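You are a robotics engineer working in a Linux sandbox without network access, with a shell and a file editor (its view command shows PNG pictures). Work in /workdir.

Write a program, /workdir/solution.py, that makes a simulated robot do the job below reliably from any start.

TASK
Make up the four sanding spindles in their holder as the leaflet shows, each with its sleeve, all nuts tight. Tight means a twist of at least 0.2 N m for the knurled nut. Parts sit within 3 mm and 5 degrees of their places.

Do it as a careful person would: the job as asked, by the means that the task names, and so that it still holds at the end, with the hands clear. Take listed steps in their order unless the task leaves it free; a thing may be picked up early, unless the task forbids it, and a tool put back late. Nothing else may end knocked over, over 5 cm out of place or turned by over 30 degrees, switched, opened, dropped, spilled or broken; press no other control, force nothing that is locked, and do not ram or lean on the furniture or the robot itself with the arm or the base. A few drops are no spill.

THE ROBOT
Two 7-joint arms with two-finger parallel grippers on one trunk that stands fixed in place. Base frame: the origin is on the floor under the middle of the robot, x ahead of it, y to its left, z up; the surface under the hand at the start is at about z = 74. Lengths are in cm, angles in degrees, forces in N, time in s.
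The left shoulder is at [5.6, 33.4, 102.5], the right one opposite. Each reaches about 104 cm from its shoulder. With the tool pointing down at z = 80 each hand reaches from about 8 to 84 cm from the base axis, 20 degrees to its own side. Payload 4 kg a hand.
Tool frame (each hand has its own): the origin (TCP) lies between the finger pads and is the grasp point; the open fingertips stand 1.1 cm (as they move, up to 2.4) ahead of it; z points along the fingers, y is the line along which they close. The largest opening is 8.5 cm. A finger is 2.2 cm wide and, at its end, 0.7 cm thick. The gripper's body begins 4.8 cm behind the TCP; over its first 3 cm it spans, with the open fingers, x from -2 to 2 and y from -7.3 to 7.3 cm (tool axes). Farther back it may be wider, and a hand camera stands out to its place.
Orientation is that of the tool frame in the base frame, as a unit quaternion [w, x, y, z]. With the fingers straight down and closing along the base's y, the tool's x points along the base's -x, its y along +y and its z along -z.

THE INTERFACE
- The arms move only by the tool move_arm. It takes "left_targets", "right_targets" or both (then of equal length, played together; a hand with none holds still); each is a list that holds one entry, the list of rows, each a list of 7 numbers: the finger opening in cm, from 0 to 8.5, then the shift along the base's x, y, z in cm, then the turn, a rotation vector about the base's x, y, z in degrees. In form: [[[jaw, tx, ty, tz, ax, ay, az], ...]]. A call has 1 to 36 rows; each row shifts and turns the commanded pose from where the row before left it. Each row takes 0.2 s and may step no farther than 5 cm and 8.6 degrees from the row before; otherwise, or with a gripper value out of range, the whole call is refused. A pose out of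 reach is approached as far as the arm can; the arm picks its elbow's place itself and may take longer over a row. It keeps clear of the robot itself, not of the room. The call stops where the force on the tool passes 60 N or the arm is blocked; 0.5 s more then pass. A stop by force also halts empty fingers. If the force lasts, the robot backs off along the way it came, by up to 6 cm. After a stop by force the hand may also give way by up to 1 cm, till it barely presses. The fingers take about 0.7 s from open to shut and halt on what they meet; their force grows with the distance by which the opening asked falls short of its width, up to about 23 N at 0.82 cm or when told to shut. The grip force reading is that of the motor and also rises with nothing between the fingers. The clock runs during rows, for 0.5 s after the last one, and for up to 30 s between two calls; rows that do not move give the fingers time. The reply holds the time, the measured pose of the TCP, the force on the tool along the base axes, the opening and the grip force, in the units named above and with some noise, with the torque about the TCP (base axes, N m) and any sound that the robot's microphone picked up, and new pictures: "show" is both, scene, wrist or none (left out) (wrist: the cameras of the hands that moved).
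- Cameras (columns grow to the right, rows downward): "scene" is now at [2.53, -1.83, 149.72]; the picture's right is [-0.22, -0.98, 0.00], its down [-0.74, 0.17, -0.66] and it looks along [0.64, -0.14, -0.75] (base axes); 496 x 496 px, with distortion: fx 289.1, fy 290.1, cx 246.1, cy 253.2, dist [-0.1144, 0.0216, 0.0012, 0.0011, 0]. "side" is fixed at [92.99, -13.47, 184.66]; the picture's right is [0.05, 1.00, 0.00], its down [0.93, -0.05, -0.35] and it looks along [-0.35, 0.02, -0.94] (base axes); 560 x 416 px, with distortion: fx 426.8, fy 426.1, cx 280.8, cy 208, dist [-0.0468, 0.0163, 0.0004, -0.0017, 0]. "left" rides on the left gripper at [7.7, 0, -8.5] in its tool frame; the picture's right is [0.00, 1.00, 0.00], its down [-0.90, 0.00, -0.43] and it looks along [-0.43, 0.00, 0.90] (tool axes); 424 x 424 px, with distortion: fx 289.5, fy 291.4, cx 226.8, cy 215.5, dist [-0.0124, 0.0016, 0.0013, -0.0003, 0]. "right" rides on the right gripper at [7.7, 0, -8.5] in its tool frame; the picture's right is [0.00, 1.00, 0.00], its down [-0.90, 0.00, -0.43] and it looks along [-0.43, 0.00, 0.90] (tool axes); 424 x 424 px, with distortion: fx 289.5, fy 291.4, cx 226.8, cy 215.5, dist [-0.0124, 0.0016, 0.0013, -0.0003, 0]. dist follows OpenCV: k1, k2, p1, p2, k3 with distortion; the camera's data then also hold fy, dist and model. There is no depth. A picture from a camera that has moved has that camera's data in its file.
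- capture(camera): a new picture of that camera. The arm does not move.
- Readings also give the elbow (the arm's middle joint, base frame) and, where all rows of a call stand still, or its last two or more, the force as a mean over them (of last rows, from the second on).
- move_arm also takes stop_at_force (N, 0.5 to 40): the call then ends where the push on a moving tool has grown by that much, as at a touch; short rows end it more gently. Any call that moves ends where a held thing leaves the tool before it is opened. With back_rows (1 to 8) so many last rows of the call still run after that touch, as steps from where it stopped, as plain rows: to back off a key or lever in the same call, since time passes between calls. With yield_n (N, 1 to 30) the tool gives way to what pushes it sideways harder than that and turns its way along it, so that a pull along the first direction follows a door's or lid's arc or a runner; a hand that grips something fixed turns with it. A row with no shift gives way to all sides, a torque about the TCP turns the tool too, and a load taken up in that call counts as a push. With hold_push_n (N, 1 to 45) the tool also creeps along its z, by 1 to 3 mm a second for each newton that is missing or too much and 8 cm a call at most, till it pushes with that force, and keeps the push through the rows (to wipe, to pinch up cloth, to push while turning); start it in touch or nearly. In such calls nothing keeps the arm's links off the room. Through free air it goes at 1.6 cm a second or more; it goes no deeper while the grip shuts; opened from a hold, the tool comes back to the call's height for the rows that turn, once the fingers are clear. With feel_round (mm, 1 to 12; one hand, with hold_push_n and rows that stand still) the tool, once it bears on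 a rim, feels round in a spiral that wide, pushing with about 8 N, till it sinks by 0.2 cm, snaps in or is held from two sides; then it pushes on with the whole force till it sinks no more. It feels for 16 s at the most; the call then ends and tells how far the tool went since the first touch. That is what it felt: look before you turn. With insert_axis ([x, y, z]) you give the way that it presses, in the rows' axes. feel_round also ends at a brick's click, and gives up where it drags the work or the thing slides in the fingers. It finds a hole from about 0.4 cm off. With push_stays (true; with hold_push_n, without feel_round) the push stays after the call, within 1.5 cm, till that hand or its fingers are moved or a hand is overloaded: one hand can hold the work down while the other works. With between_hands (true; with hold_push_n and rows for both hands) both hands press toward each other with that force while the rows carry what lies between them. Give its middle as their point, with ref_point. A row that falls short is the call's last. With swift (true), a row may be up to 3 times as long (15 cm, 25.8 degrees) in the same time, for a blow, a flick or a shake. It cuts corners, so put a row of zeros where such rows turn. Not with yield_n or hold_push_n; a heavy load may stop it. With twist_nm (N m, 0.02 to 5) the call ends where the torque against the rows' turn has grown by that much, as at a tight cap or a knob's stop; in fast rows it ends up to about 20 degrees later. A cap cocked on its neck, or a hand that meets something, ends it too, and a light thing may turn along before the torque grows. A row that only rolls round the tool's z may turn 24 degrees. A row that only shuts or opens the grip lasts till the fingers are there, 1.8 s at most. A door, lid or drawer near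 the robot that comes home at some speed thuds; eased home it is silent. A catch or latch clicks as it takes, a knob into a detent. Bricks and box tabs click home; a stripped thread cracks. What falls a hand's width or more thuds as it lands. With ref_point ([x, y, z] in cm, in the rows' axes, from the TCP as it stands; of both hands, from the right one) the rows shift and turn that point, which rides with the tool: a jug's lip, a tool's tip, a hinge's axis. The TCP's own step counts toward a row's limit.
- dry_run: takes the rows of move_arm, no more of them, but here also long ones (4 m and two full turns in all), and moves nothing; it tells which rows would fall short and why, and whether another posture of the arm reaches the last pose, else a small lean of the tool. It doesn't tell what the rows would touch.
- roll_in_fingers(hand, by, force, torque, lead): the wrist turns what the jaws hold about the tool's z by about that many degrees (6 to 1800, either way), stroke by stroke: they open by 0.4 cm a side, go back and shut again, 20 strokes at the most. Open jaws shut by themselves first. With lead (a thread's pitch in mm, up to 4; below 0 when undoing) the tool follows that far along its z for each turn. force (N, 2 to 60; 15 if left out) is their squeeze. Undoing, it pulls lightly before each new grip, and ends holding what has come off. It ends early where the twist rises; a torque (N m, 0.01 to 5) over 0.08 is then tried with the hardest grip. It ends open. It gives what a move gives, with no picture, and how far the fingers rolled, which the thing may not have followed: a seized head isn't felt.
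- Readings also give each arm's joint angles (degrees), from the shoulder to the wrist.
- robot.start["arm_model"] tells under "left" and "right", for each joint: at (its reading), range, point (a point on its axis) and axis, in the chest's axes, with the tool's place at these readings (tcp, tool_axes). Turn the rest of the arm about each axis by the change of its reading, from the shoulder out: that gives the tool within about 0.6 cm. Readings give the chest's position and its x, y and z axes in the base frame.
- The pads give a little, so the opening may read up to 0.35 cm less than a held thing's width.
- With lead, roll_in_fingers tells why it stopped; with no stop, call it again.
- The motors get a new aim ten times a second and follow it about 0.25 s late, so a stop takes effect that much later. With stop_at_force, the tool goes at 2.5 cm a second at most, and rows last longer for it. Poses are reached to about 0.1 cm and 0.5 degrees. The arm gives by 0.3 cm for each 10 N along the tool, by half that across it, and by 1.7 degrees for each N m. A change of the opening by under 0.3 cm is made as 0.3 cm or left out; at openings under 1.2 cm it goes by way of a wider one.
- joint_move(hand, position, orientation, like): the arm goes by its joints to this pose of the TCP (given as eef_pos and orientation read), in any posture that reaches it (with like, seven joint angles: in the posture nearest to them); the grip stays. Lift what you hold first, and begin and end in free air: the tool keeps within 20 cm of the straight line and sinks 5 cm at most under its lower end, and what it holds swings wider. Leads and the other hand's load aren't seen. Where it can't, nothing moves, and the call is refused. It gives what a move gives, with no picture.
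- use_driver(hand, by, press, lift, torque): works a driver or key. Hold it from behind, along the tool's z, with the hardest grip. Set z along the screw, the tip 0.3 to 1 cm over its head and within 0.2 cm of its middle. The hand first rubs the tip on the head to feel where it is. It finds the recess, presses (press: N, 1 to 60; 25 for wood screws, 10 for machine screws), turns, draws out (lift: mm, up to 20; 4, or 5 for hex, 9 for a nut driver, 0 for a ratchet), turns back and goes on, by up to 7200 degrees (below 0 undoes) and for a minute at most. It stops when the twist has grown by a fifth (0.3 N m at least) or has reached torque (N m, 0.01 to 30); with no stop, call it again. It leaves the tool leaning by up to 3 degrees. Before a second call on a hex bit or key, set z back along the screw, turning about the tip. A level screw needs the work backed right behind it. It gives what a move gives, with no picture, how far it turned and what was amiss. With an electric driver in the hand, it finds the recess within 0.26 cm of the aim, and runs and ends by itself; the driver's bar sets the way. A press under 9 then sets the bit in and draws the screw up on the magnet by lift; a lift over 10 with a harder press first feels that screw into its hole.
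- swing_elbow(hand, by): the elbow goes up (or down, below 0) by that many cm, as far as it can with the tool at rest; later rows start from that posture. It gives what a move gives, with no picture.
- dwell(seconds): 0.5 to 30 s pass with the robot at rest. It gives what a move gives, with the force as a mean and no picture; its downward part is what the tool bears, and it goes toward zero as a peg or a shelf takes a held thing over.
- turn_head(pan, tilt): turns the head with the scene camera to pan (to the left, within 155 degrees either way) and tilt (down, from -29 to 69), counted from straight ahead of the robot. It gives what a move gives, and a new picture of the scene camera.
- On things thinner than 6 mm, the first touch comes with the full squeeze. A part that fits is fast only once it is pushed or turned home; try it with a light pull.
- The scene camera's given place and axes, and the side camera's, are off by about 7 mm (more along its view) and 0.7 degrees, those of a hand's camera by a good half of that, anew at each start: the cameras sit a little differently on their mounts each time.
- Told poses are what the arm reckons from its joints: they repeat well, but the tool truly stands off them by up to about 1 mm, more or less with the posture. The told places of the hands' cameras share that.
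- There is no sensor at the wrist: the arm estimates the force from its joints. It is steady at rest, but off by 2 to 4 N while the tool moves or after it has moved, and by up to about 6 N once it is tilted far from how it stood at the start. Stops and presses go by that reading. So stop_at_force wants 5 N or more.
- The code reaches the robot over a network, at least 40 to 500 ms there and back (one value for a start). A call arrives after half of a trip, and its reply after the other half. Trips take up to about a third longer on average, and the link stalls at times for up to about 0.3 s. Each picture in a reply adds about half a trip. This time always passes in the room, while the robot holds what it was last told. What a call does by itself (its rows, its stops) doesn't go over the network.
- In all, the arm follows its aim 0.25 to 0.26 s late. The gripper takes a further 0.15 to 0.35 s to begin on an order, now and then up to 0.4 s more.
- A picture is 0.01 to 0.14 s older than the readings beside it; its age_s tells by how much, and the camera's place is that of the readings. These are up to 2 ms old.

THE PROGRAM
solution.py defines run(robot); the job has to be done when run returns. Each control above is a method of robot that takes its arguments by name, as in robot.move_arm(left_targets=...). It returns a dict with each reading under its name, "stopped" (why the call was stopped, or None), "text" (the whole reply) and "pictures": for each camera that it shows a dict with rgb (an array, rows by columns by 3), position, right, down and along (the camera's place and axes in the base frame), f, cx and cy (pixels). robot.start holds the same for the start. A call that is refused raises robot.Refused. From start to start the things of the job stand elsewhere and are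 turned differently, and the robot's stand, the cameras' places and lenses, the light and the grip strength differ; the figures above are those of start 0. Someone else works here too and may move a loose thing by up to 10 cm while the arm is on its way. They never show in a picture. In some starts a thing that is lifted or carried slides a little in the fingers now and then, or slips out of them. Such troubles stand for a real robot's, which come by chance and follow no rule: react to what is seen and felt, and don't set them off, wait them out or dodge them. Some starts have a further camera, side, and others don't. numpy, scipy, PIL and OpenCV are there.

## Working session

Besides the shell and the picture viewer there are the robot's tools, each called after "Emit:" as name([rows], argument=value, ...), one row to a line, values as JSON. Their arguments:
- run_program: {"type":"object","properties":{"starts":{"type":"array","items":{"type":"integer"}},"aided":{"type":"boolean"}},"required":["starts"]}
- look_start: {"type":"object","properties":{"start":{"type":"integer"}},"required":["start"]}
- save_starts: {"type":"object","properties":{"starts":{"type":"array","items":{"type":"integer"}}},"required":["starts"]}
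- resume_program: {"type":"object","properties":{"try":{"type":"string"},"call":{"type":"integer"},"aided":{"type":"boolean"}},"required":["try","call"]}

Start 0 reads:
t: 0.0
left_eef_pos: [39.92, 22.67, 109.84]
left_orientation: [0.0, 0.001, 1.0, -0.001]
left_ft_force: [0.0, 0.0, 0.0]
left_moment: [0.0, 0.0, 0.0]
left_opening: 8.53
left_grip_force: 0.1
left_joint angles: [-41.8, 27.0, -89.2, 89.2, 26.9, 90.3, 132.8]
left_elbow: [19.0, 46.2, 140.31]
right_eef_pos: [45.18, -8.58, 111.45]
right_orientation: [0.0, 0.0, 1.0, 0.0]
right_ft_force: [0.0, 0.0, 0.0]
right_moment: [0.0, 0.0, 0.0]
right_opening: 8.53
right_grip_force: 0.1
right_joint angles: [17.6, 22.2, -23.0, 68.0, 8.5, 91.4, 141.1]
right_elbow: [21.09, -28.81, 141.51]
chest position: [0.01, -0.0, 102.48]
chest axes: [[1.0, 0.0, 0.0], [0.0, 1.0, 0.0], [0.0, 0.0, 1.0]]
head pan, tilt: [-12.6, 48.9]
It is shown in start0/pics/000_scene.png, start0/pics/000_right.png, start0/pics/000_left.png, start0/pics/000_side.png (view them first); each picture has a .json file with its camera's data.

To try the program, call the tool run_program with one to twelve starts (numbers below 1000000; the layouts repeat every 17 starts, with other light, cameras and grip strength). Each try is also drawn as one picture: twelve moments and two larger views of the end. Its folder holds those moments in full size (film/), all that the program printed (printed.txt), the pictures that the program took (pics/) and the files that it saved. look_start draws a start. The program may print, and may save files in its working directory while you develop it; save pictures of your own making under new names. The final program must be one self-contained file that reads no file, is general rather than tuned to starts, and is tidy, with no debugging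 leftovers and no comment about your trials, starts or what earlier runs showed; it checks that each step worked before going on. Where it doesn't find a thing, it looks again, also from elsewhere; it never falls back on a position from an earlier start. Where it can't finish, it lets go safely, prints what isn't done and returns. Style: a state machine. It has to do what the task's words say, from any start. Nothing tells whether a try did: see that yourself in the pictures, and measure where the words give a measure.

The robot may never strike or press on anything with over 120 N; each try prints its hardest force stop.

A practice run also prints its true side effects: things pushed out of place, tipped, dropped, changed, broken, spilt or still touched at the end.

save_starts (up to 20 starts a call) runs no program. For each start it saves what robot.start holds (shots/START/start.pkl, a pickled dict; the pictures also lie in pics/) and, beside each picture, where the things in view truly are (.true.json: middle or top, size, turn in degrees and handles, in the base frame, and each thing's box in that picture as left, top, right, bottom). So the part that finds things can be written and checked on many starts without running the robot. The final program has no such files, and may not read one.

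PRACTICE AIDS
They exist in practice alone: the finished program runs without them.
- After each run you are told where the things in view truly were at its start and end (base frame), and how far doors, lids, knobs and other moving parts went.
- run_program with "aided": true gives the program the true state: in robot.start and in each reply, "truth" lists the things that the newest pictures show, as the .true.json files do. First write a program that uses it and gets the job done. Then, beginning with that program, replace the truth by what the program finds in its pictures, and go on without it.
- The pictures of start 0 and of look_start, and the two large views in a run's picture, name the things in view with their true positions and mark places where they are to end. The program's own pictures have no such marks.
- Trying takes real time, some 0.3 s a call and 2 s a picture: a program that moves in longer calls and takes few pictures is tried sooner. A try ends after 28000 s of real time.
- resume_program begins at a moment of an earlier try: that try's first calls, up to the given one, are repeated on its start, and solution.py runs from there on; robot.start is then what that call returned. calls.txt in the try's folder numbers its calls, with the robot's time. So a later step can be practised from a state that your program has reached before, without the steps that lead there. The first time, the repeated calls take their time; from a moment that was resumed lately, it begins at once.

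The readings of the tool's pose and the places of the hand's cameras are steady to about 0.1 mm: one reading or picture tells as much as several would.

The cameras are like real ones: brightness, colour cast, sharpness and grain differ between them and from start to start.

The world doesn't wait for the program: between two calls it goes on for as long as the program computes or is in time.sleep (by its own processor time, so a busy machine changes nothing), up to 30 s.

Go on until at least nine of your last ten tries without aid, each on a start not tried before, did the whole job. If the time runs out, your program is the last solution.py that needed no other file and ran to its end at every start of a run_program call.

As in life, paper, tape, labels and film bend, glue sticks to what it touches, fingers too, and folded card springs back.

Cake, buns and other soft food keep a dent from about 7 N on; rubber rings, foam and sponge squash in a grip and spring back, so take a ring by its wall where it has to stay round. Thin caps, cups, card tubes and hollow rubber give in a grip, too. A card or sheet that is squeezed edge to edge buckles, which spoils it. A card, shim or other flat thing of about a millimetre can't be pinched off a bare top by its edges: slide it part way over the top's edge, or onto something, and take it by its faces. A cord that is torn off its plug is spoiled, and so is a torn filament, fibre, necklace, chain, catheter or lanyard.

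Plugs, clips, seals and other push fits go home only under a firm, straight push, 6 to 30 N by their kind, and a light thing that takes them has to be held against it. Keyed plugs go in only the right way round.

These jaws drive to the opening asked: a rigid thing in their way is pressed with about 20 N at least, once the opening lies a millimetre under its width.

```bash
cd /workdir; ls -laR . | head -60; cat start0/pics/*.json; nproc; free -g; python3 -c "import cv2, scipy, numpy; print(cv2.__version__, scipy.__version__, numpy.__version__)"; pip list 2>/dev/null
```

```text
.:
total 16
drwxr-xr-x  4 agent agent 4096 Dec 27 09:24 .
drwxr-xr-x 22 root  root  4096 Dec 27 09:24 ..
drwxr-xr-x  2 agent agent 4096 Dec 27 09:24 pics
drwxr-xr-x  3 agent agent 4096 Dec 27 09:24 start0

./pics:
total 8
drwxr-xr-x 2 agent agent 4096 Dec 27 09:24 .
drwxr-xr-x 4 agent agent 4096 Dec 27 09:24 ..

./start0:
total 12
drwxr-xr-x 3 agent agent 4096 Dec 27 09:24 .
drwxr-xr-x 4 agent agent 4096 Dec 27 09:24 ..
drwxr-xr-x 2 agent agent 4096 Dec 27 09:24 pics

./start0/pics:
total 1208
drwxr-xr-x 2 agent agent   4096 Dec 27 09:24 .
drwxr-xr-x 3 agent agent   4096 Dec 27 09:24 ..
-rw-r--r-- 1 agent agent    274 Jan  1  1970 000_left.json
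-rw-r--r-- 1 agent agent 226964 Jan  1  1970 000_left.png
-rw-r--r-- 1 agent agent    274 Jan  1  1970 000_right.json
-rw-r--r-- 1 agent agent 212167 Jan  1  1970 000_right.png
-rw-r--r-- 1 agent agent    273 Jan  1  1970 000_scene.json
-rw-r--r-- 1 agent agent 364815 Jan  1  1970 000_scene.png
-rw-r--r-- 1 agent agent    274 Jan  1  1970 000_side.json
-rw-r--r-- 1 agent agent 399288 Jan  1  1970 000_side.png
{"position": [32.16, 22.65, 118.31], "right": [0.0019, 1.0, -0.0021], "down": [0.9034, -0.0008, 0.4288], "along": [0.4288, -0.0027, -0.9034], "f": 289.5, "cx": 226.8, "cy": 215.5, "fy": 291.4, "dist": [-0.0124, 0.0016, 0.0013, -0.0003, 0], "model": "radial", "age_s": 0.042}{"position": [37.42, -8.56, 119.93], "right": [0.0008, 1.0, -0.0002], "down": [0.9035, -0.0006, 0.4287], "along": [0.4287, -0.0005, -0.9035], "f": 289.5, "cx": 226.8, "cy": 215.5, "fy": 291.4, "dist": [-0.0124, 0.0016, 0.0013, -0.0003, 0], "model": "radial", "age_s": 0.031}{"position": [2.53, -1.83, 149.72], "right": [-0.2189, -0.9757, 0.0], "down": [-0.7357, 0.1651, -0.6569], "along": [0.6409, -0.1438, -0.754], "f": 289.1, "cx": 246.1, "cy": 253.2, "fy": 290.1, "dist": [-0.1144, 0.0216, 0.0012, 0.0011, 0], "model": "radial", "age_s": 0.044}{"position": [92.99, -13.47, 184.66], "right": [0.0513, 0.9987, 0.0], "down": [0.9341, -0.048, -0.3537], "along": [-0.3532, 0.0181, -0.9354], "f": 426.8, "cx": 280.8, "cy": 208.0, "fy": 426.1, "dist": [-0.0468, 0.0163, 0.0004, -0.0017, 0], "model": "radial", "age_s": 0.033}2
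               total        used        free      shared  buff/cache   available
Mem:               3           0           3           0           0           3
Swap:              0           0           0
4.12.0 1.16.1 2.3.5
```

View /workdir/start0/pics/000_scene.png

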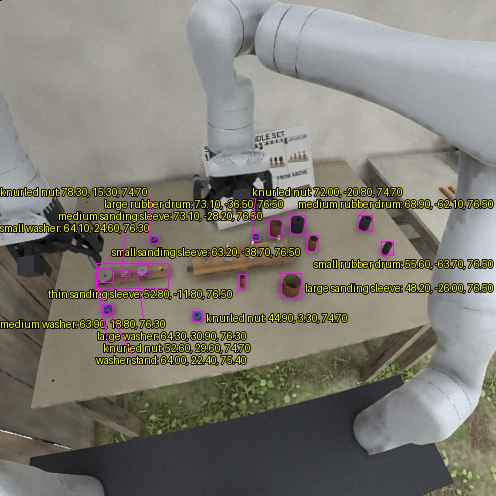

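View /workdir/start0/pics/000_right.png

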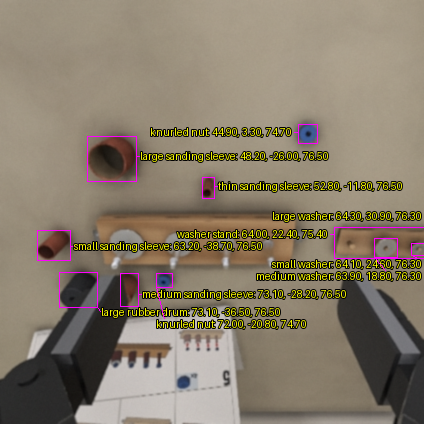

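View /workdir/start0/pics/000_left.png

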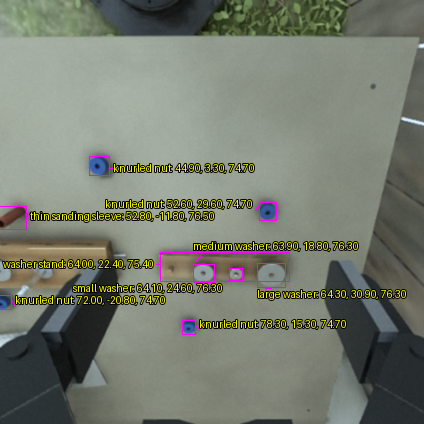

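View /workdir/start0/pics/000_side.png

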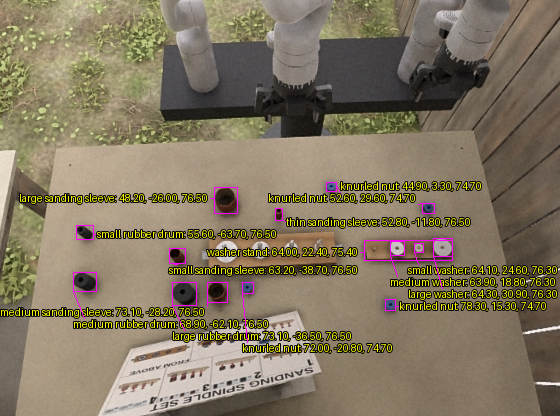

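Emit:
save_starts(starts=[0,1,2,3,4,5,6,7,8,9,10,11,12,13,14,15,16])

```text
shots/0: start.pkl, pics/000_scene.true.json, pics/000_right.true.json, pics/000_left.true.json, pics/000_side.true.json
shots/1: start.pkl, pics/000_scene.true.json, pics/000_right.true.json, pics/000_left.true.json, pics/000_side.true.json
shots/2: start.pkl, pics/000_scene.true.json, pics/000_right.true.json, pics/000_left.true.json, pics/000_side.true.json
shots/3: start.pkl, pics/000_scene.true.json, pics/000_right.true.json, pics/000_left.true.json, pics/000_side.true.json
shots/4: start.pkl, pics/000_scene.true.json, pics/000_right.true.json, pics/000_left.true.json, pics/000_side.true.json
shots/5: start.pkl, pics/000_scene.true.json, pics/000_right.true.json, pics/000_left.true.json, pics/000_side.true.json
shots/6: start.pkl, pics/000_scene.true.json, pics/000_right.true.json, pics/000_left.true.json, pics/000_side.true.json
shots/7: start.pkl, pics/000_scene.true.json, pics/000_right.true.json, pics/000_left.true.json, pics/000_side.true.json
shots/8: start.pkl, pics/000_scene.true.json, pics/000_right.true.json, pics/000_left.true.json, pics/000_side.true.json
shots/9: start.pkl, pics/000_scene.true.json, pics/000_right.true.json, pics/000_left.true.json, pics/000_side.true.json
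shots/10: start.pkl, pics/000_scene.true.json, pics/000_right.true.json, pics/000_left.true.json, pics/000_side.true.json
shots/11: start.pkl, pics/000_scene.true.json, pics/000_right.true.json, pics/000_left.true.json, pics/000_side.true.json
shots/12: start.pkl, pics/000_scene.true.json, pics/000_right.true.json, pics/000_left.true.json, pics/000_side.true.json
shots/13: start.pkl, pics/000_scene.true.json, pics/000_right.true.json, pics/000_left.true.json, pics/000_side.true.json
shots/14: start.pkl, pics/000_scene.true.json, pics/000_right.true.json, pics/000_left.true.json, pics/000_side.true.json
shots/15: start.pkl, pics/000_scene.true.json, pics/000_right.true.json, pics/000_left.true.json, pics/000_side.true.json
shots/16: start.pkl, pics/000_scene.true.json, pics/000_right.true.json, pics/000_left.true.json, pics/000_side.true.json
```

```bash
cd /workdir; ls -R shots/0; cat shots/0/pics/000_side.true.json; python3 -c "
import pickle
s=pickle.load(open('shots/0/start.pkl','rb'))
for k,v in s.items():
    if k=='pictures':
        for c,p in v.items(): print(c,{a:(b if a!='rgb' else b.shape) for a,b in p.items()})
    else: print(k,v)
"
```

```text
shots/0:
pics
start.pkl

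shots/0/pics:
000_left.json
000_left.png
000_left.true.json
000_right.json
000_right.png
000_right.true.json
000_scene.json
000_scene.png
000_scene.true.json
000_side.json
000_side.png
000_side.true.json
{"time_s": 0.0, "things": [{"name": "thin sanding sleeve", "centre": [52.8, -11.8, 76.5], "size": [1.7, 1.6, 5.0], "yaw": 155.0, "tilt": 0, "foot_top_z": [74.0, 79.0], "box": [275, 208, 282, 220]}, {"name": "small sanding sleeve", "centre": [63.2, -38.7, 76.5], "size": [3.0, 3.0, 5.0], "yaw": -38.0, "tilt": 0, "foot_top_z": [74.0, 79.0], "box": [169, 248, 185, 263]}, {"name": "small rubber drum", "centre": [55.6, -63.7, 76.5], "size": [2.5, 2.5, 5.0], "yaw": -25.0, "tilt": 0, "foot_top_z": [74.0, 79.0], "box": [76, 225, 93, 239]}, {"name": "small washer", "centre": [64.1, 24.6, 76.3], "size": [2.4, 2.4, 0.3], "yaw": -92.0, "tilt": 0, "foot_top_z": [76.2, 76.5], "box": [414, 243, 423, 252]}, {"name": "medium sanding sleeve", "centre": [73.1, -28.2, 76.5], "size": [4.3, 4.3, 5.0], "yaw": 171.0, "tilt": 0, "foot_top_z": [74.0, 79.0], "box": [207, 282, 227, 302]}, {"name": "medium rubber drum", "centre": [68.9, -62.1, 76.5], "size": [3.8, 3.8, 5.0], "yaw": -45.0, "tilt": 0, "foot_top_z": [74.0, 79.0], "box": [73, 272, 96, 291]}, {"name": "medium washer", "centre": [63.9, 18.8, 76.3], "size": [3.7, 3.7, 0.3], "yaw": -92.0, "tilt": 0, "foot_top_z": [76.2, 76.5], "box": [390, 241, 404, 255]}, {"name": "large sanding sleeve", "centre": [48.2, -26.0, 76.5], "size": [5.5, 5.5, 5.0], "yaw": -55.0, "tilt": 0, "foot_top_z": [74.0, 79.0], "box": [214, 187, 237, 213]}, {"name": "large rubber drum", "centre": [73.1, -36.5, 76.5], "size": [5.0, 5.0, 5.0], "yaw": -57.0, "tilt": 0, "foot_top_z": [74.0, 79.0], "box": [172, 282, 196, 305]}, {"name": "large washer", "centre": [64.3, 30.9, 76.3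], "size": [4.9, 4.9, 0.3], "yaw": -92.0, "tilt": 0, "foot_top_z": [76.2, 76.5], "box": [433, 238, 452, 256]}, {"name": "knurled nut", "centre": [72.0, -20.8, 74.7], "size": [2.7, 2.7, 1.5], "yaw": -12.0, "tilt": 0, "foot_top_z": [74.0, 75.5], "box": [242, 282, 253, 293]}, {"name": "knurled nut", "centre": [78.3, 15.3, 74.7], "size": [2.7, 2.7, 1.5], "yaw": 112.0, "tilt": 0, "foot_top_z": [74.0, 75.5], "box": [385, 299, 395, 310]}, {"name": "knurled nut", "centre": [52.6, 29.6, 74.7], "size": [2.7, 2.7, 1.5], "yaw": 155.0, "tilt": 0, "foot_top_z": [74.0, 75.5], "box": [422, 203, 434, 213]}, {"name": "knurled nut", "centre": [44.9, 3.3, 74.7], "size": [2.7, 2.7, 1.5], "yaw": 26.0, "tilt": 0, "foot_top_z": [74.0, 75.5], "box": [326, 182, 336, 191]}, {"name": "washer stand", "centre": [64.0, 22.4, 75.4], "size": [23.0, 5.0, 2.8], "yaw": -92.0, "tilt": 0, "foot_top_z": [74.0, 76.8], "box": [364, 240, 452, 260]}]}stopped None
text t: 0.0
left_eef_pos: [39.92, 22.67, 109.84]
left_orientation: [0.0, 0.001, 1.0, -0.001]
left_ft_force: [0.0, 0.0, 0.0]
left_moment: [0.0, 0.0, 0.0]
left_opening: 8.53
left_grip_force: 0.1
left_joint angles: [-41.8, 27.0, -89.2, 89.2, 26.9, 90.3, 132.8]
left_elbow: [19.0, 46.2, 140.31]
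right_eef_pos: [45.18, -8.58, 111.45]
right_orientation: [0.0, 0.0, 1.0, 0.0]
right_ft_force: [0.0, 0.0, 0.0]
right_moment: [0.0, 0.0, 0.0]
right_opening: 8.53
right_grip_force: 0.1
right_joint angles: [17.6, 22.2, -23.0, 68.0, 8.5, 91.4, 141.1]
right_elbow: [21.09, -28.81, 141.51]
chest position: [0.01, -0.0, 102.48]
chest axes: [[1.0, 0.0, 0.0], [0.0, 1.0, 0.0], [0.0, 0.0, 1.0]]
head pan, tilt: [-12.6, 48.9]
t 0.0
left_eef_pos [39.92, 22.67, 109.84]
left_orientation [0.0, 0.001, 1.0, -0.001]
left_ft_force [0.0, 0.0, 0.0]
left_moment [0.0, 0.0, 0.0]
left_opening 8.53
left_grip_force 0.1
left_joint angles [-41.8, 27.0, -89.2, 89.2, 26.9, 90.3, 132.8]
left_elbow [19.0, 46.2, 140.31]
right_eef_pos [45.18, -8.58, 111.45]
right_orientation [0.0, 0.0, 1.0, 0.0]
right_ft_force [0.0, 0.0, 0.0]
right_moment [0.0, 0.0, 0.0]
right_opening 8.53
right_grip_force 0.1
right_joint angles [17.6, 22.2, -23.0, 68.0, 8.5, 91.4, 141.1]
right_elbow [21.09, -28.81, 141.51]
chest position [0.01, -0.0, 102.48]
chest axes [[1.0, 0.0, 0.0], [0.0, 1.0, 0.0], [0.0, 0.0, 1.0]]
head pan, tilt [-12.6, 48.9]
scene {'position': array([  2.53,  -1.83, 149.72]), 'right': array([-0.2189, -0.9757,  0.    ]), 'down': array([-0.7357,  0.1651, -0.6569]), 'along': array([ 0.6409, -0.1438, -0.754 ]), 'f': 289.1, 'cx': 246.1, 'cy': 253.2, 'fy': 290.1, 'dist': array([-0.1144,  0.0216,  0.0012,  0.0011,  0.    ]), 'model': 'radial', 'age_s': 0.044, 'rgb': (496, 496, 3)}
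right {'position': array([ 37.42,  -8.56, 119.93]), 'right': array([ 8.e-04,  1.e+00, -2.e-04]), 'down': array([ 9.035e-01, -6.000e-04,  4.287e-01]), 'along': array([ 4.287e-01, -5.000e-04, -9.035e-01]), 'f': 289.5, 'cx': 226.8, 'cy': 215.5, 'fy': 291.4, 'dist': array([-0.0124,  0.0016,  0.0013, -0.0003,  0.    ]), 'model': 'radial', 'age_s': 0.031, 'rgb': (424, 424, 3)}
left {'position': array([ 32.16,  22.65, 118.31]), 'right': array([ 0.0019,  1.    , -0.0021]), 'down': array([ 9.034e-01, -8.000e-04,  4.288e-01]), 'along': array([ 0.4288, -0.0027, -0.9034]), 'f': 289.5, 'cx': 226.8, 'cy': 215.5, 'fy': 291.4, 'dist': array([-0.0124,  0.0016,  0.0013, -0.0003,  0.    ]), 'model': 'radial', 'age_s': 0.042, 'rgb': (424, 424, 3)}
side {'position': array([ 92.99, -13.47, 184.66]), 'right': array([0.0513, 0.9987, 0.    ]), 'down': array([ 0.9341, -0.048 , -0.3537]), 'along': array([-0.3532,  0.0181, -0.9354]), 'f': 426.8, 'cx': 280.8, 'cy': 208.0, 'fy': 426.1, 'dist': array([-0.0468,  0.0163,  0.0004, -0.0017,  0.    ]), 'model': 'radial', 'age_s': 0.033, 'rgb': (416, 560, 3)}
arm_model {'left': {'at': [-41.75, 26.96, -89.24, 89.2, 26.88, 90.3, 132.85], 'range': [[-175.0, 175.0], [-126.0, 126.0], [-175.0, 175.0], [2.0, 145.0], [-175.0, 175.0], [-117.0, 117.0], [-175.0, 175.0]], 'point': [[6.0, 33.0, -12.84], [5.64, 33.4, 0.0], [12.33, 40.23, 18.75], [19.03, 46.19, 37.79], [32.77, 30.51, 38.22], [39.95, 22.73, 38.29], [39.94, 22.69, 21.54]], 'axis': [[0.0, 0.0, -1.0], [-0.6659, 0.746, 0.0], [0.3382, 0.3019, 0.8914], [0.6561, 0.6034, -0.4533], [0.6793, -0.7338, 0.0065], [0.7338, 0.6793, -0.0013], [-0.0002, -0.0018, -1.0]], 'slides': [False, False, False, False, False, False, False], 'tcp': [39.93, 22.66, 7.34], 'tool_axes': [[-1.0, 0.001, 0.0002], [0.001, 1.0, -0.0018], [-0.0002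, -0.0018, -1.0]]}, 'right': {'at': [17.63, 22.22, -23.01, 67.96, 8.5, 91.42, 141.13], 'range': [[-175.0, 175.0], [-126.0, 126.0], [-175.0, 175.0], [2.0, 145.0], [-175.0, 175.0], [-117.0, 117.0], [-175.0, 175.0]], 'point': [[6.0, -33.0, -12.84], [6.16, -33.51, 0.0], [13.94, -31.71, 19.48], [21.12, -28.81, 39.05], [36.94, -15.25, 39.66], [45.18, -8.58, 39.92], [45.16, -8.57, 23.18]], 'axis': [[0.0, 0.0, 1.0], [-0.3028, 0.953, 0.0], [-0.3603, -0.1145, -0.9258], [-0.6237, 0.7676, 0.1478], [-0.7782, -0.6275, -0.0249], [-0.6277, 0.7785, 0.0001], [0.0, -0.0001, 1.0]], 'slides': [False, False, False, False, False, False, False], 'tcp': [45.16, -8.57, 8.97], 'tool_axes': [[-1.0, -0.0002, 0.0], [-0.0002, 1.0, 0.0001], [0.0, 0.0001, -1.0]]}}
```

```bash
cd /workdir; mkdir -p dev; cat > dev/mont.py <<'EOF'
import sys, cv2, numpy as np
def mont(files, out, cols=3, scale=1.0, labels=None):
    ims=[cv2.imread(f) if isinstance(f,str) else f for f in files]
    ims=[cv2.resize(i,None,fx=scale,fy=scale,interpolation=cv2.INTER_CUBIC if scale>1 else cv2.INTER_AREA) for i in ims]
    h=max(i.shape[0] for i in ims); w=max(i.shape[1] for i in ims)
    rows=(len(ims)+cols-1)//cols
    M=np.zeros((rows*h,cols*w,3),np.uint8)
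    for k,i in enumerate(ims):
        r,c=divmod(k,cols); M[r*h:r*h+i.shape[0],c*w:c*w+i.shape[1]]=i
        t=labels[k] if labels else (files[k][-34:] if isinstance(files[k],str) else str(k))
        cv2.putText(M,t,(c*w+3,r*h+14),cv2.FONT_HERSHEY_SIMPLEX,0.45,(0,255,255),1)
    cv2.imwrite(out,M)
if __name__=='__main__':
    mont(sys.argv[4:],sys.argv[1],int(sys.argv[2]),float(sys.argv[3]))
EOF
python3 dev/mont.py dev/m.png 3 1 shots/{0,1,2,3,4,5,6,7,8}/pics/000_side.png
python3 dev/mont.py dev/m2.png 3 1 shots/{0,1,2,3,4,5,6,7,8}/pics/000_scene.png
python3 - <<'EOF'
import json,pickle
for s in range(17):
    T={}
    for c in ['side','scene','left','right']:
        for t in json.load(open(f'shots/{s}/pics/000_{c}.true.json'))['things']:
            T[(t['name'],tuple(t['centre']))]=t
    st=pickle.load(open(f'shots/{s}/start.pkl','rb'))
    print(s, st['left_eef_pos'],st['right_eef_pos'],st['head pan, tilt'],st['chest position'])
    print('   '+'; '.join(f"{k[0].replace('sanding ','').replace('rubber ','').replace('knurled ','')} {k[1][0]},{k[1][1]},{k[1][2]}"+(f" yaw{v['yaw']}" if 'stand' in k[0] else '') for k,v in sorted(T.items())))
EOF
```

```text
0 [39.92, 22.67, 109.84] [45.18, -8.58, 111.45] [-12.6, 48.9] [0.01, -0.0, 102.48]
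   nut 44.9,3.3,74.7; nut 52.6,29.6,74.7; nut 72.0,-20.8,74.7; nut 78.3,15.3,74.7; large drum 73.1,-36.5,76.5; large sleeve 48.2,-26.0,76.5; large washer 64.3,30.9,76.3; medium drum 68.9,-62.1,76.5; medium sleeve 73.1,-28.2,76.5; medium washer 63.9,18.8,76.3; small drum 55.6,-63.7,76.5; small sleeve 63.2,-38.7,76.5; small washer 64.1,24.6,76.3; thin sleeve 52.8,-11.8,76.5; washer stand 64.0,22.4,75.4 yaw-92.0
1 [40.57, 21.65, 111.07] [45.19, -8.57, 111.42] [-14.7, 51.2] [-0.02, 0.0, 102.48]
   nut 46.9,5.5,74.7; nut 74.6,-23.6,74.7; nut 76.1,-6.4,74.7; nut 86.1,9.2,74.7; large drum 84.3,-65.7,76.5; large sleeve 67.3,-56.5,76.5; large washer 71.0,22.7,76.3; medium drum 78.2,-29.9,76.5; medium sleeve 56.9,-25.4,76.5; medium washer 69.3,10.7,76.3; small drum 69.5,-45.4,76.5; small sleeve 76.4,-41.5,76.5; small washer 70.1,16.4,76.3; thin sleeve 53.6,11.1,76.5
2 [39.61, 23.5, 110.02] [44.85, -10.29, 111.84] [-14.4, 63.2] [-0.02, 0.01, 102.46]
   nut 32.2,-7.1,74.7; nut 33.0,12.8,74.7; nut 59.2,-0.2,74.7; nut 64.6,-1.2,74.7; large drum 57.3,-40.5,76.5; large sleeve 44.5,-19.9,76.5; large washer 53.3,27.4,76.3; medium drum 50.4,-61.0,76.5; medium sleeve 34.2,-28.5,76.5; medium washer 51.6,15.4,76.3; small drum 61.3,-55.9,76.5; small sleeve 72.0,-60.8,76.5; small washer 52.4,21.2,76.3; thin sleeve 63.2,16.5,76.5; washer stand 52.1,19.0,75.4 yaw-98.0
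3 [46.22, 28.57, 108.28] [42.93, -16.63, 109.08] [-14.3, 57.9] [0.02, -0.0, 102.47]
   nut 61.5,29.9,74.7; nut 63.1,-18.4,74.7; nut 65.8,17.9,74.7; nut 69.5,-2.8,74.7; large drum 51.3,-47.9,76.5; large sleeve 67.3,-27.2,76.5; large washer 54.1,20.1,76.3; medium drum 37.7,-19.7,76.5; medium sleeve 30.3,-26.8,76.5; medium washer 53.6,8.0,76.3; small drum 38.5,-53.9,76.5; small sleeve 67.4,-50.8,76.5; small washer 53.9,13.8,76.3; thin sleeve 28.6,18.7,76.5; washer stand 53.8,11.6,75.4 yaw-92.0
4 [48.13, 25.24, 106.65] [51.11, -18.49, 104.6] [-13.9, 59.2] [0.0, 0.01, 102.48]
   nut 46.2,-14.7,74.7; nut 51.6,-11.4,74.7; nut 70.5,10.6,74.7; nut 71.4,23.7,74.7; large drum 39.5,-45.8,76.5; large sleeve 49.0,-30.2,76.5; large washer 63.7,21.5,76.3; leaflet 87.3,-24.5,87.3; medium drum 50.7,-44.2,76.5; medium sleeve 69.2,-28.3,76.5; medium washer 59.0,10.3,76.3; small drum 80.5,-59.2,76.5; small sleeve 70.7,-49.3,76.5; small washer 61.3,15.7,76.3; thin sleeve 48.2,0.6,76.5; washer stand 60.4,13.7,75.4 yaw-113.0
5 [41.67, 19.31, 109.21] [47.72, -25.99, 104.05] [-17.2, 49.9] [-0.01, -0.0, 102.48]
   nut 47.6,10.9,74.7; nut 49.7,-33.4,74.7; nut 74.1,-9.5,74.7; nut 86.0,8.1,74.7; large drum 52.3,-21.2,76.5; large sleeve 73.8,-18.8,76.5; large washer 61.7,21.8,76.3; medium drum 61.2,-56.5,76.5; medium sleeve 51.2,-41.2,76.5; medium washer 63.6,9.8,76.3; small drum 40.2,-63.2,76.5; small sleeve 42.8,-51.6,76.5; small washer 62.7,15.5,76.3; thin sleeve 44.2,-20.5,76.5; washer stand 63.1,13.4,75.4 yaw-81.0
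6 [42.37, 17.85, 110.75] [44.36, -12.03, 112.58] [-7.3, 45.3] [-0.01, -0.01, 102.49]
   nut 36.5,-0.2,74.7; nut 48.9,-5.1,74.7; nut 51.1,-12.7,74.7; nut 77.1,25.8,74.7; large drum 80.8,-34.6,76.5; large sleeve 59.3,-47.5,76.5; large washer 57.0,22.4,76.3; medium drum 50.1,-25.2,76.5; medium sleeve 70.8,-15.7,76.5; medium washer 62.5,11.7,76.3; small drum 71.2,-61.7,76.5; small sleeve 49.8,-39.2,76.5; small washer 59.8,16.8,76.3; thin sleeve 59.3,-1.0,76.5; washer stand 60.8,14.9,75.4 yaw-63.0
7 [48.52, 24.47, 106.42] [43.31, -15.5, 107.73] [-22.8, 58.1] [0.02, 0.0, 102.46]
   nut 50.8,10.9,74.7; nut 72.7,6.2,74.7; nut 76.1,-11.0,74.7; nut 76.5,-2.8,74.7; large drum 75.6,-46.7,76.5; large sleeve 71.6,-20.1,76.5; large washer 66.3,16.4,76.3; medium drum 57.1,-72.2,76.5; medium sleeve 51.1,-61.3,76.5; medium washer 65.8,4.3,76.3; small drum 53.4,-47.0,76.5; small sleeve 42.1,-34.0,76.5; small washer 66.0,10.1,76.3; thin sleeve 53.8,-20.5,76.5; washer stand 65.9,7.9,75.4 yaw-93.0
8 [46.65, 28.01, 104.65] [43.01, -16.23, 109.23] [-19.5, 50.8] [-0.02, 0.0, 102.48]
   nut 43.7,-13.2,74.7; nut 47.4,-21.9,74.7; nut 52.5,-11.9,74.7; nut 57.4,20.1,74.7; large drum 67.5,-72.3,76.5; large sleeve 72.7,-35.1,76.5; large washer 75.4,15.6,76.3; medium drum 62.2,-48.0,76.5; medium sleeve 38.1,-53.8,76.5; medium washer 73.8,3.6,76.3; small drum 73.7,-21.4,76.5; small sleeve 76.5,-60.2,76.5; small washer 74.5,9.3,76.3; thin sleeve 56.1,-1.5,76.5
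9 [44.15, 12.94, 103.96] [48.66, -24.08, 103.54] [-25.0, 55.1] [-0.01, -0.01, 102.49]
   nut 39.0,11.8,74.7; nut 43.5,-2.6,74.7; nut 65.9,-17.8,74.7; nut 72.0,13.7,74.7; large drum 42.3,-23.6,76.5; large sleeve 50.8,-41.6,76.5; large washer 59.8,13.7,76.3; leaflet 84.7,-27.5,87.3; medium drum 51.9,-57.9,76.5; medium sleeve 75.4,-63.5,76.5; medium washer 55.3,2.5,76.3; small drum 67.1,-48.3,76.5; small sleeve 36.9,-67.8,76.5; small washer 57.4,7.9,76.3; thin sleeve 76.2,0.6,76.5; washer stand 56.6,5.8,75.4 yaw-112.0
10 [48.89, 23.75, 102.99] [44.54, -11.37, 107.79] [-18.9, 51.0] [-0.01, 0.0, 102.47]
   nut 46.1,-6.9,74.7; nut 48.5,-12.8,74.7; nut 56.9,-0.7,74.7; nut 75.2,-2.7,74.7; large drum 57.4,-78.2,76.5; large sleeve 58.7,-52.3,76.5; large washer 67.7,20.4,76.3; medium drum 69.2,-37.9,76.5; medium sleeve 71.8,-50.8,76.5; medium washer 66.6,8.3,76.3; small drum 76.7,-36.1,76.5; small sleeve 52.4,-62.0,76.5; small washer 67.1,14.1,76.3; thin sleeve 78.5,15.3,76.5; washer stand 66.9,11.9,75.4 yaw-95.0
11 [49.9, 21.56, 104.53] [44.41, -11.93, 109.76] [-20.5, 61.3] [-0.03, 0.0, 102.48]
   nut 39.5,10.0,74.7; nut 43.6,-26.1,74.7; nut 44.7,-3.7,74.7; nut 52.5,-29.3,74.7; large drum 54.6,-52.8,76.5; large sleeve 75.8,-45.9,76.5; large washer 66.4,18.7,76.3; medium drum 41.4,-57.9,76.5; medium sleeve 73.3,-32.5,76.5; medium washer 61.4,7.7,76.3; small drum 50.2,-22.7,76.5; small sleeve 47.8,-60.8,76.5; small washer 63.8,13.0,76.3; thin sleeve 48.6,25.0,76.5; washer stand 62.9,11.0,75.4 yaw-114.0
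12 [43.03, 16.29, 111.24] [50.14, -20.95, 103.8] [-19.8, 53.4] [0.03, -0.0, 102.47]
   nut 38.8,-9.7,74.7; nut 52.2,-13.8,74.7; nut 60.4,8.2,74.7; nut 74.2,-5.7,74.7; large drum 58.3,-58.6,76.5; large sleeve 73.2,-24.9,76.5; large washer 65.9,16.7,76.3; medium drum 48.6,-46.5,76.5; medium sleeve 72.7,-44.6,76.5; medium washer 66.1,4.6,76.3; small drum 69.8,-65.2,76.5; small sleeve 57.5,-75.0,76.5; small washer 66.0,10.4,76.3; thin sleeve 73.1,1.4,76.5; washer stand 66.0,8.2,75.4 yaw-89.0
13 [40.93, 20.9, 110.9] [44.38, -12.05, 107.15] [-11.4, 61.2] [0.0, -0.0, 102.47]
   nut 35.0,16.8,74.7; nut 46.9,-20.7,74.7; nut 63.2,12.7,74.7; nut 66.5,34.1,74.7; large drum 59.0,-66.2,76.5; large sleeve 67.3,-28.8,76.5; large washer 46.7,23.7,76.3; medium drum 42.8,-47.0,76.5; medium sleeve 57.8,-49.5,76.5; medium washer 45.3,11.7,76.3; small drum 70.6,-36.5,76.5; small sleeve 30.2,-22.8,76.5; small washer 46.0,17.4,76.3; thin sleeve 62.0,-11.2,76.5; washer stand 45.8,15.2,75.4 yaw-97.0
14 [41.84, 19.06, 108.5] [42.54, -17.45, 112.59] [-15.7, 51.5] [-0.01, 0.01, 102.48]
   nut 44.9,19.1,74.7; nut 45.1,-20.7,74.7; nut 50.1,-5.9,74.7; nut 71.1,-18.7,74.7; large drum 34.5,-44.0,76.5; large sleeve 45.5,-33.7,76.5; large washer 65.8,21.0,76.3; medium drum 48.0,-44.8,76.5; medium sleeve 69.3,-28.4,76.5; medium washer 64.4,9.0,76.3; small drum 84.5,-45.4,76.5; small sleeve 59.9,-42.0,76.5; small washer 65.0,14.7,76.3; thin sleeve 66.4,-9.8,76.5; washer stand 64.8,12.5,75.4 yaw-97.0
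15 [47.4, 40.04, 103.28] [37.62, -1.58, 101.93] [-6.9, 54.7] [-0.0, 0.0, 102.47]
   nut 34.0,-3.7,74.7; nut 47.3,0.5,74.7; nut 50.1,22.4,74.7; nut 58.6,29.8,74.7; large drum 49.4,-43.8,76.5; large sleeve 73.5,-58.0,76.5; large washer 76.3,33.5,76.3; medium drum 52.4,-28.5,76.5; medium sleeve 69.6,-24.1,76.5; medium washer 70.3,23.0,76.3; small drum 44.1,-5.2,76.5; small sleeve 37.1,-23.8,76.5; small washer 73.2,28.1,76.3; thin sleeve 54.1,34.3,76.5; washer stand 72.1,26.2,75.4 yaw-120.0
16 [48.55, 24.5, 103.27] [42.93, -16.3, 111.79] [-19.8, 52.3] [-0.02, -0.01, 102.5]
   nut 51.0,-0.7,74.7; nut 51.8,-23.5,74.7; nut 56.3,-12.4,74.7; nut 73.4,-4.6,74.7; large drum 46.4,-34.1,76.5; large sleeve 70.2,-42.0,76.5; large washer 70.2,19.8,76.3; medium drum 59.5,-51.4,76.5; medium sleeve 79.1,-49.7,76.5; medium washer 72.1,7.9,76.3; small drum 46.1,-66.5,76.5; small sleeve 70.2,-53.5,76.5; small washer 71.2,13.6,76.3; thin sleeve 60.0,15.5,76.5; washer stand 71.5,11.4,75.4 yaw-81.0
```

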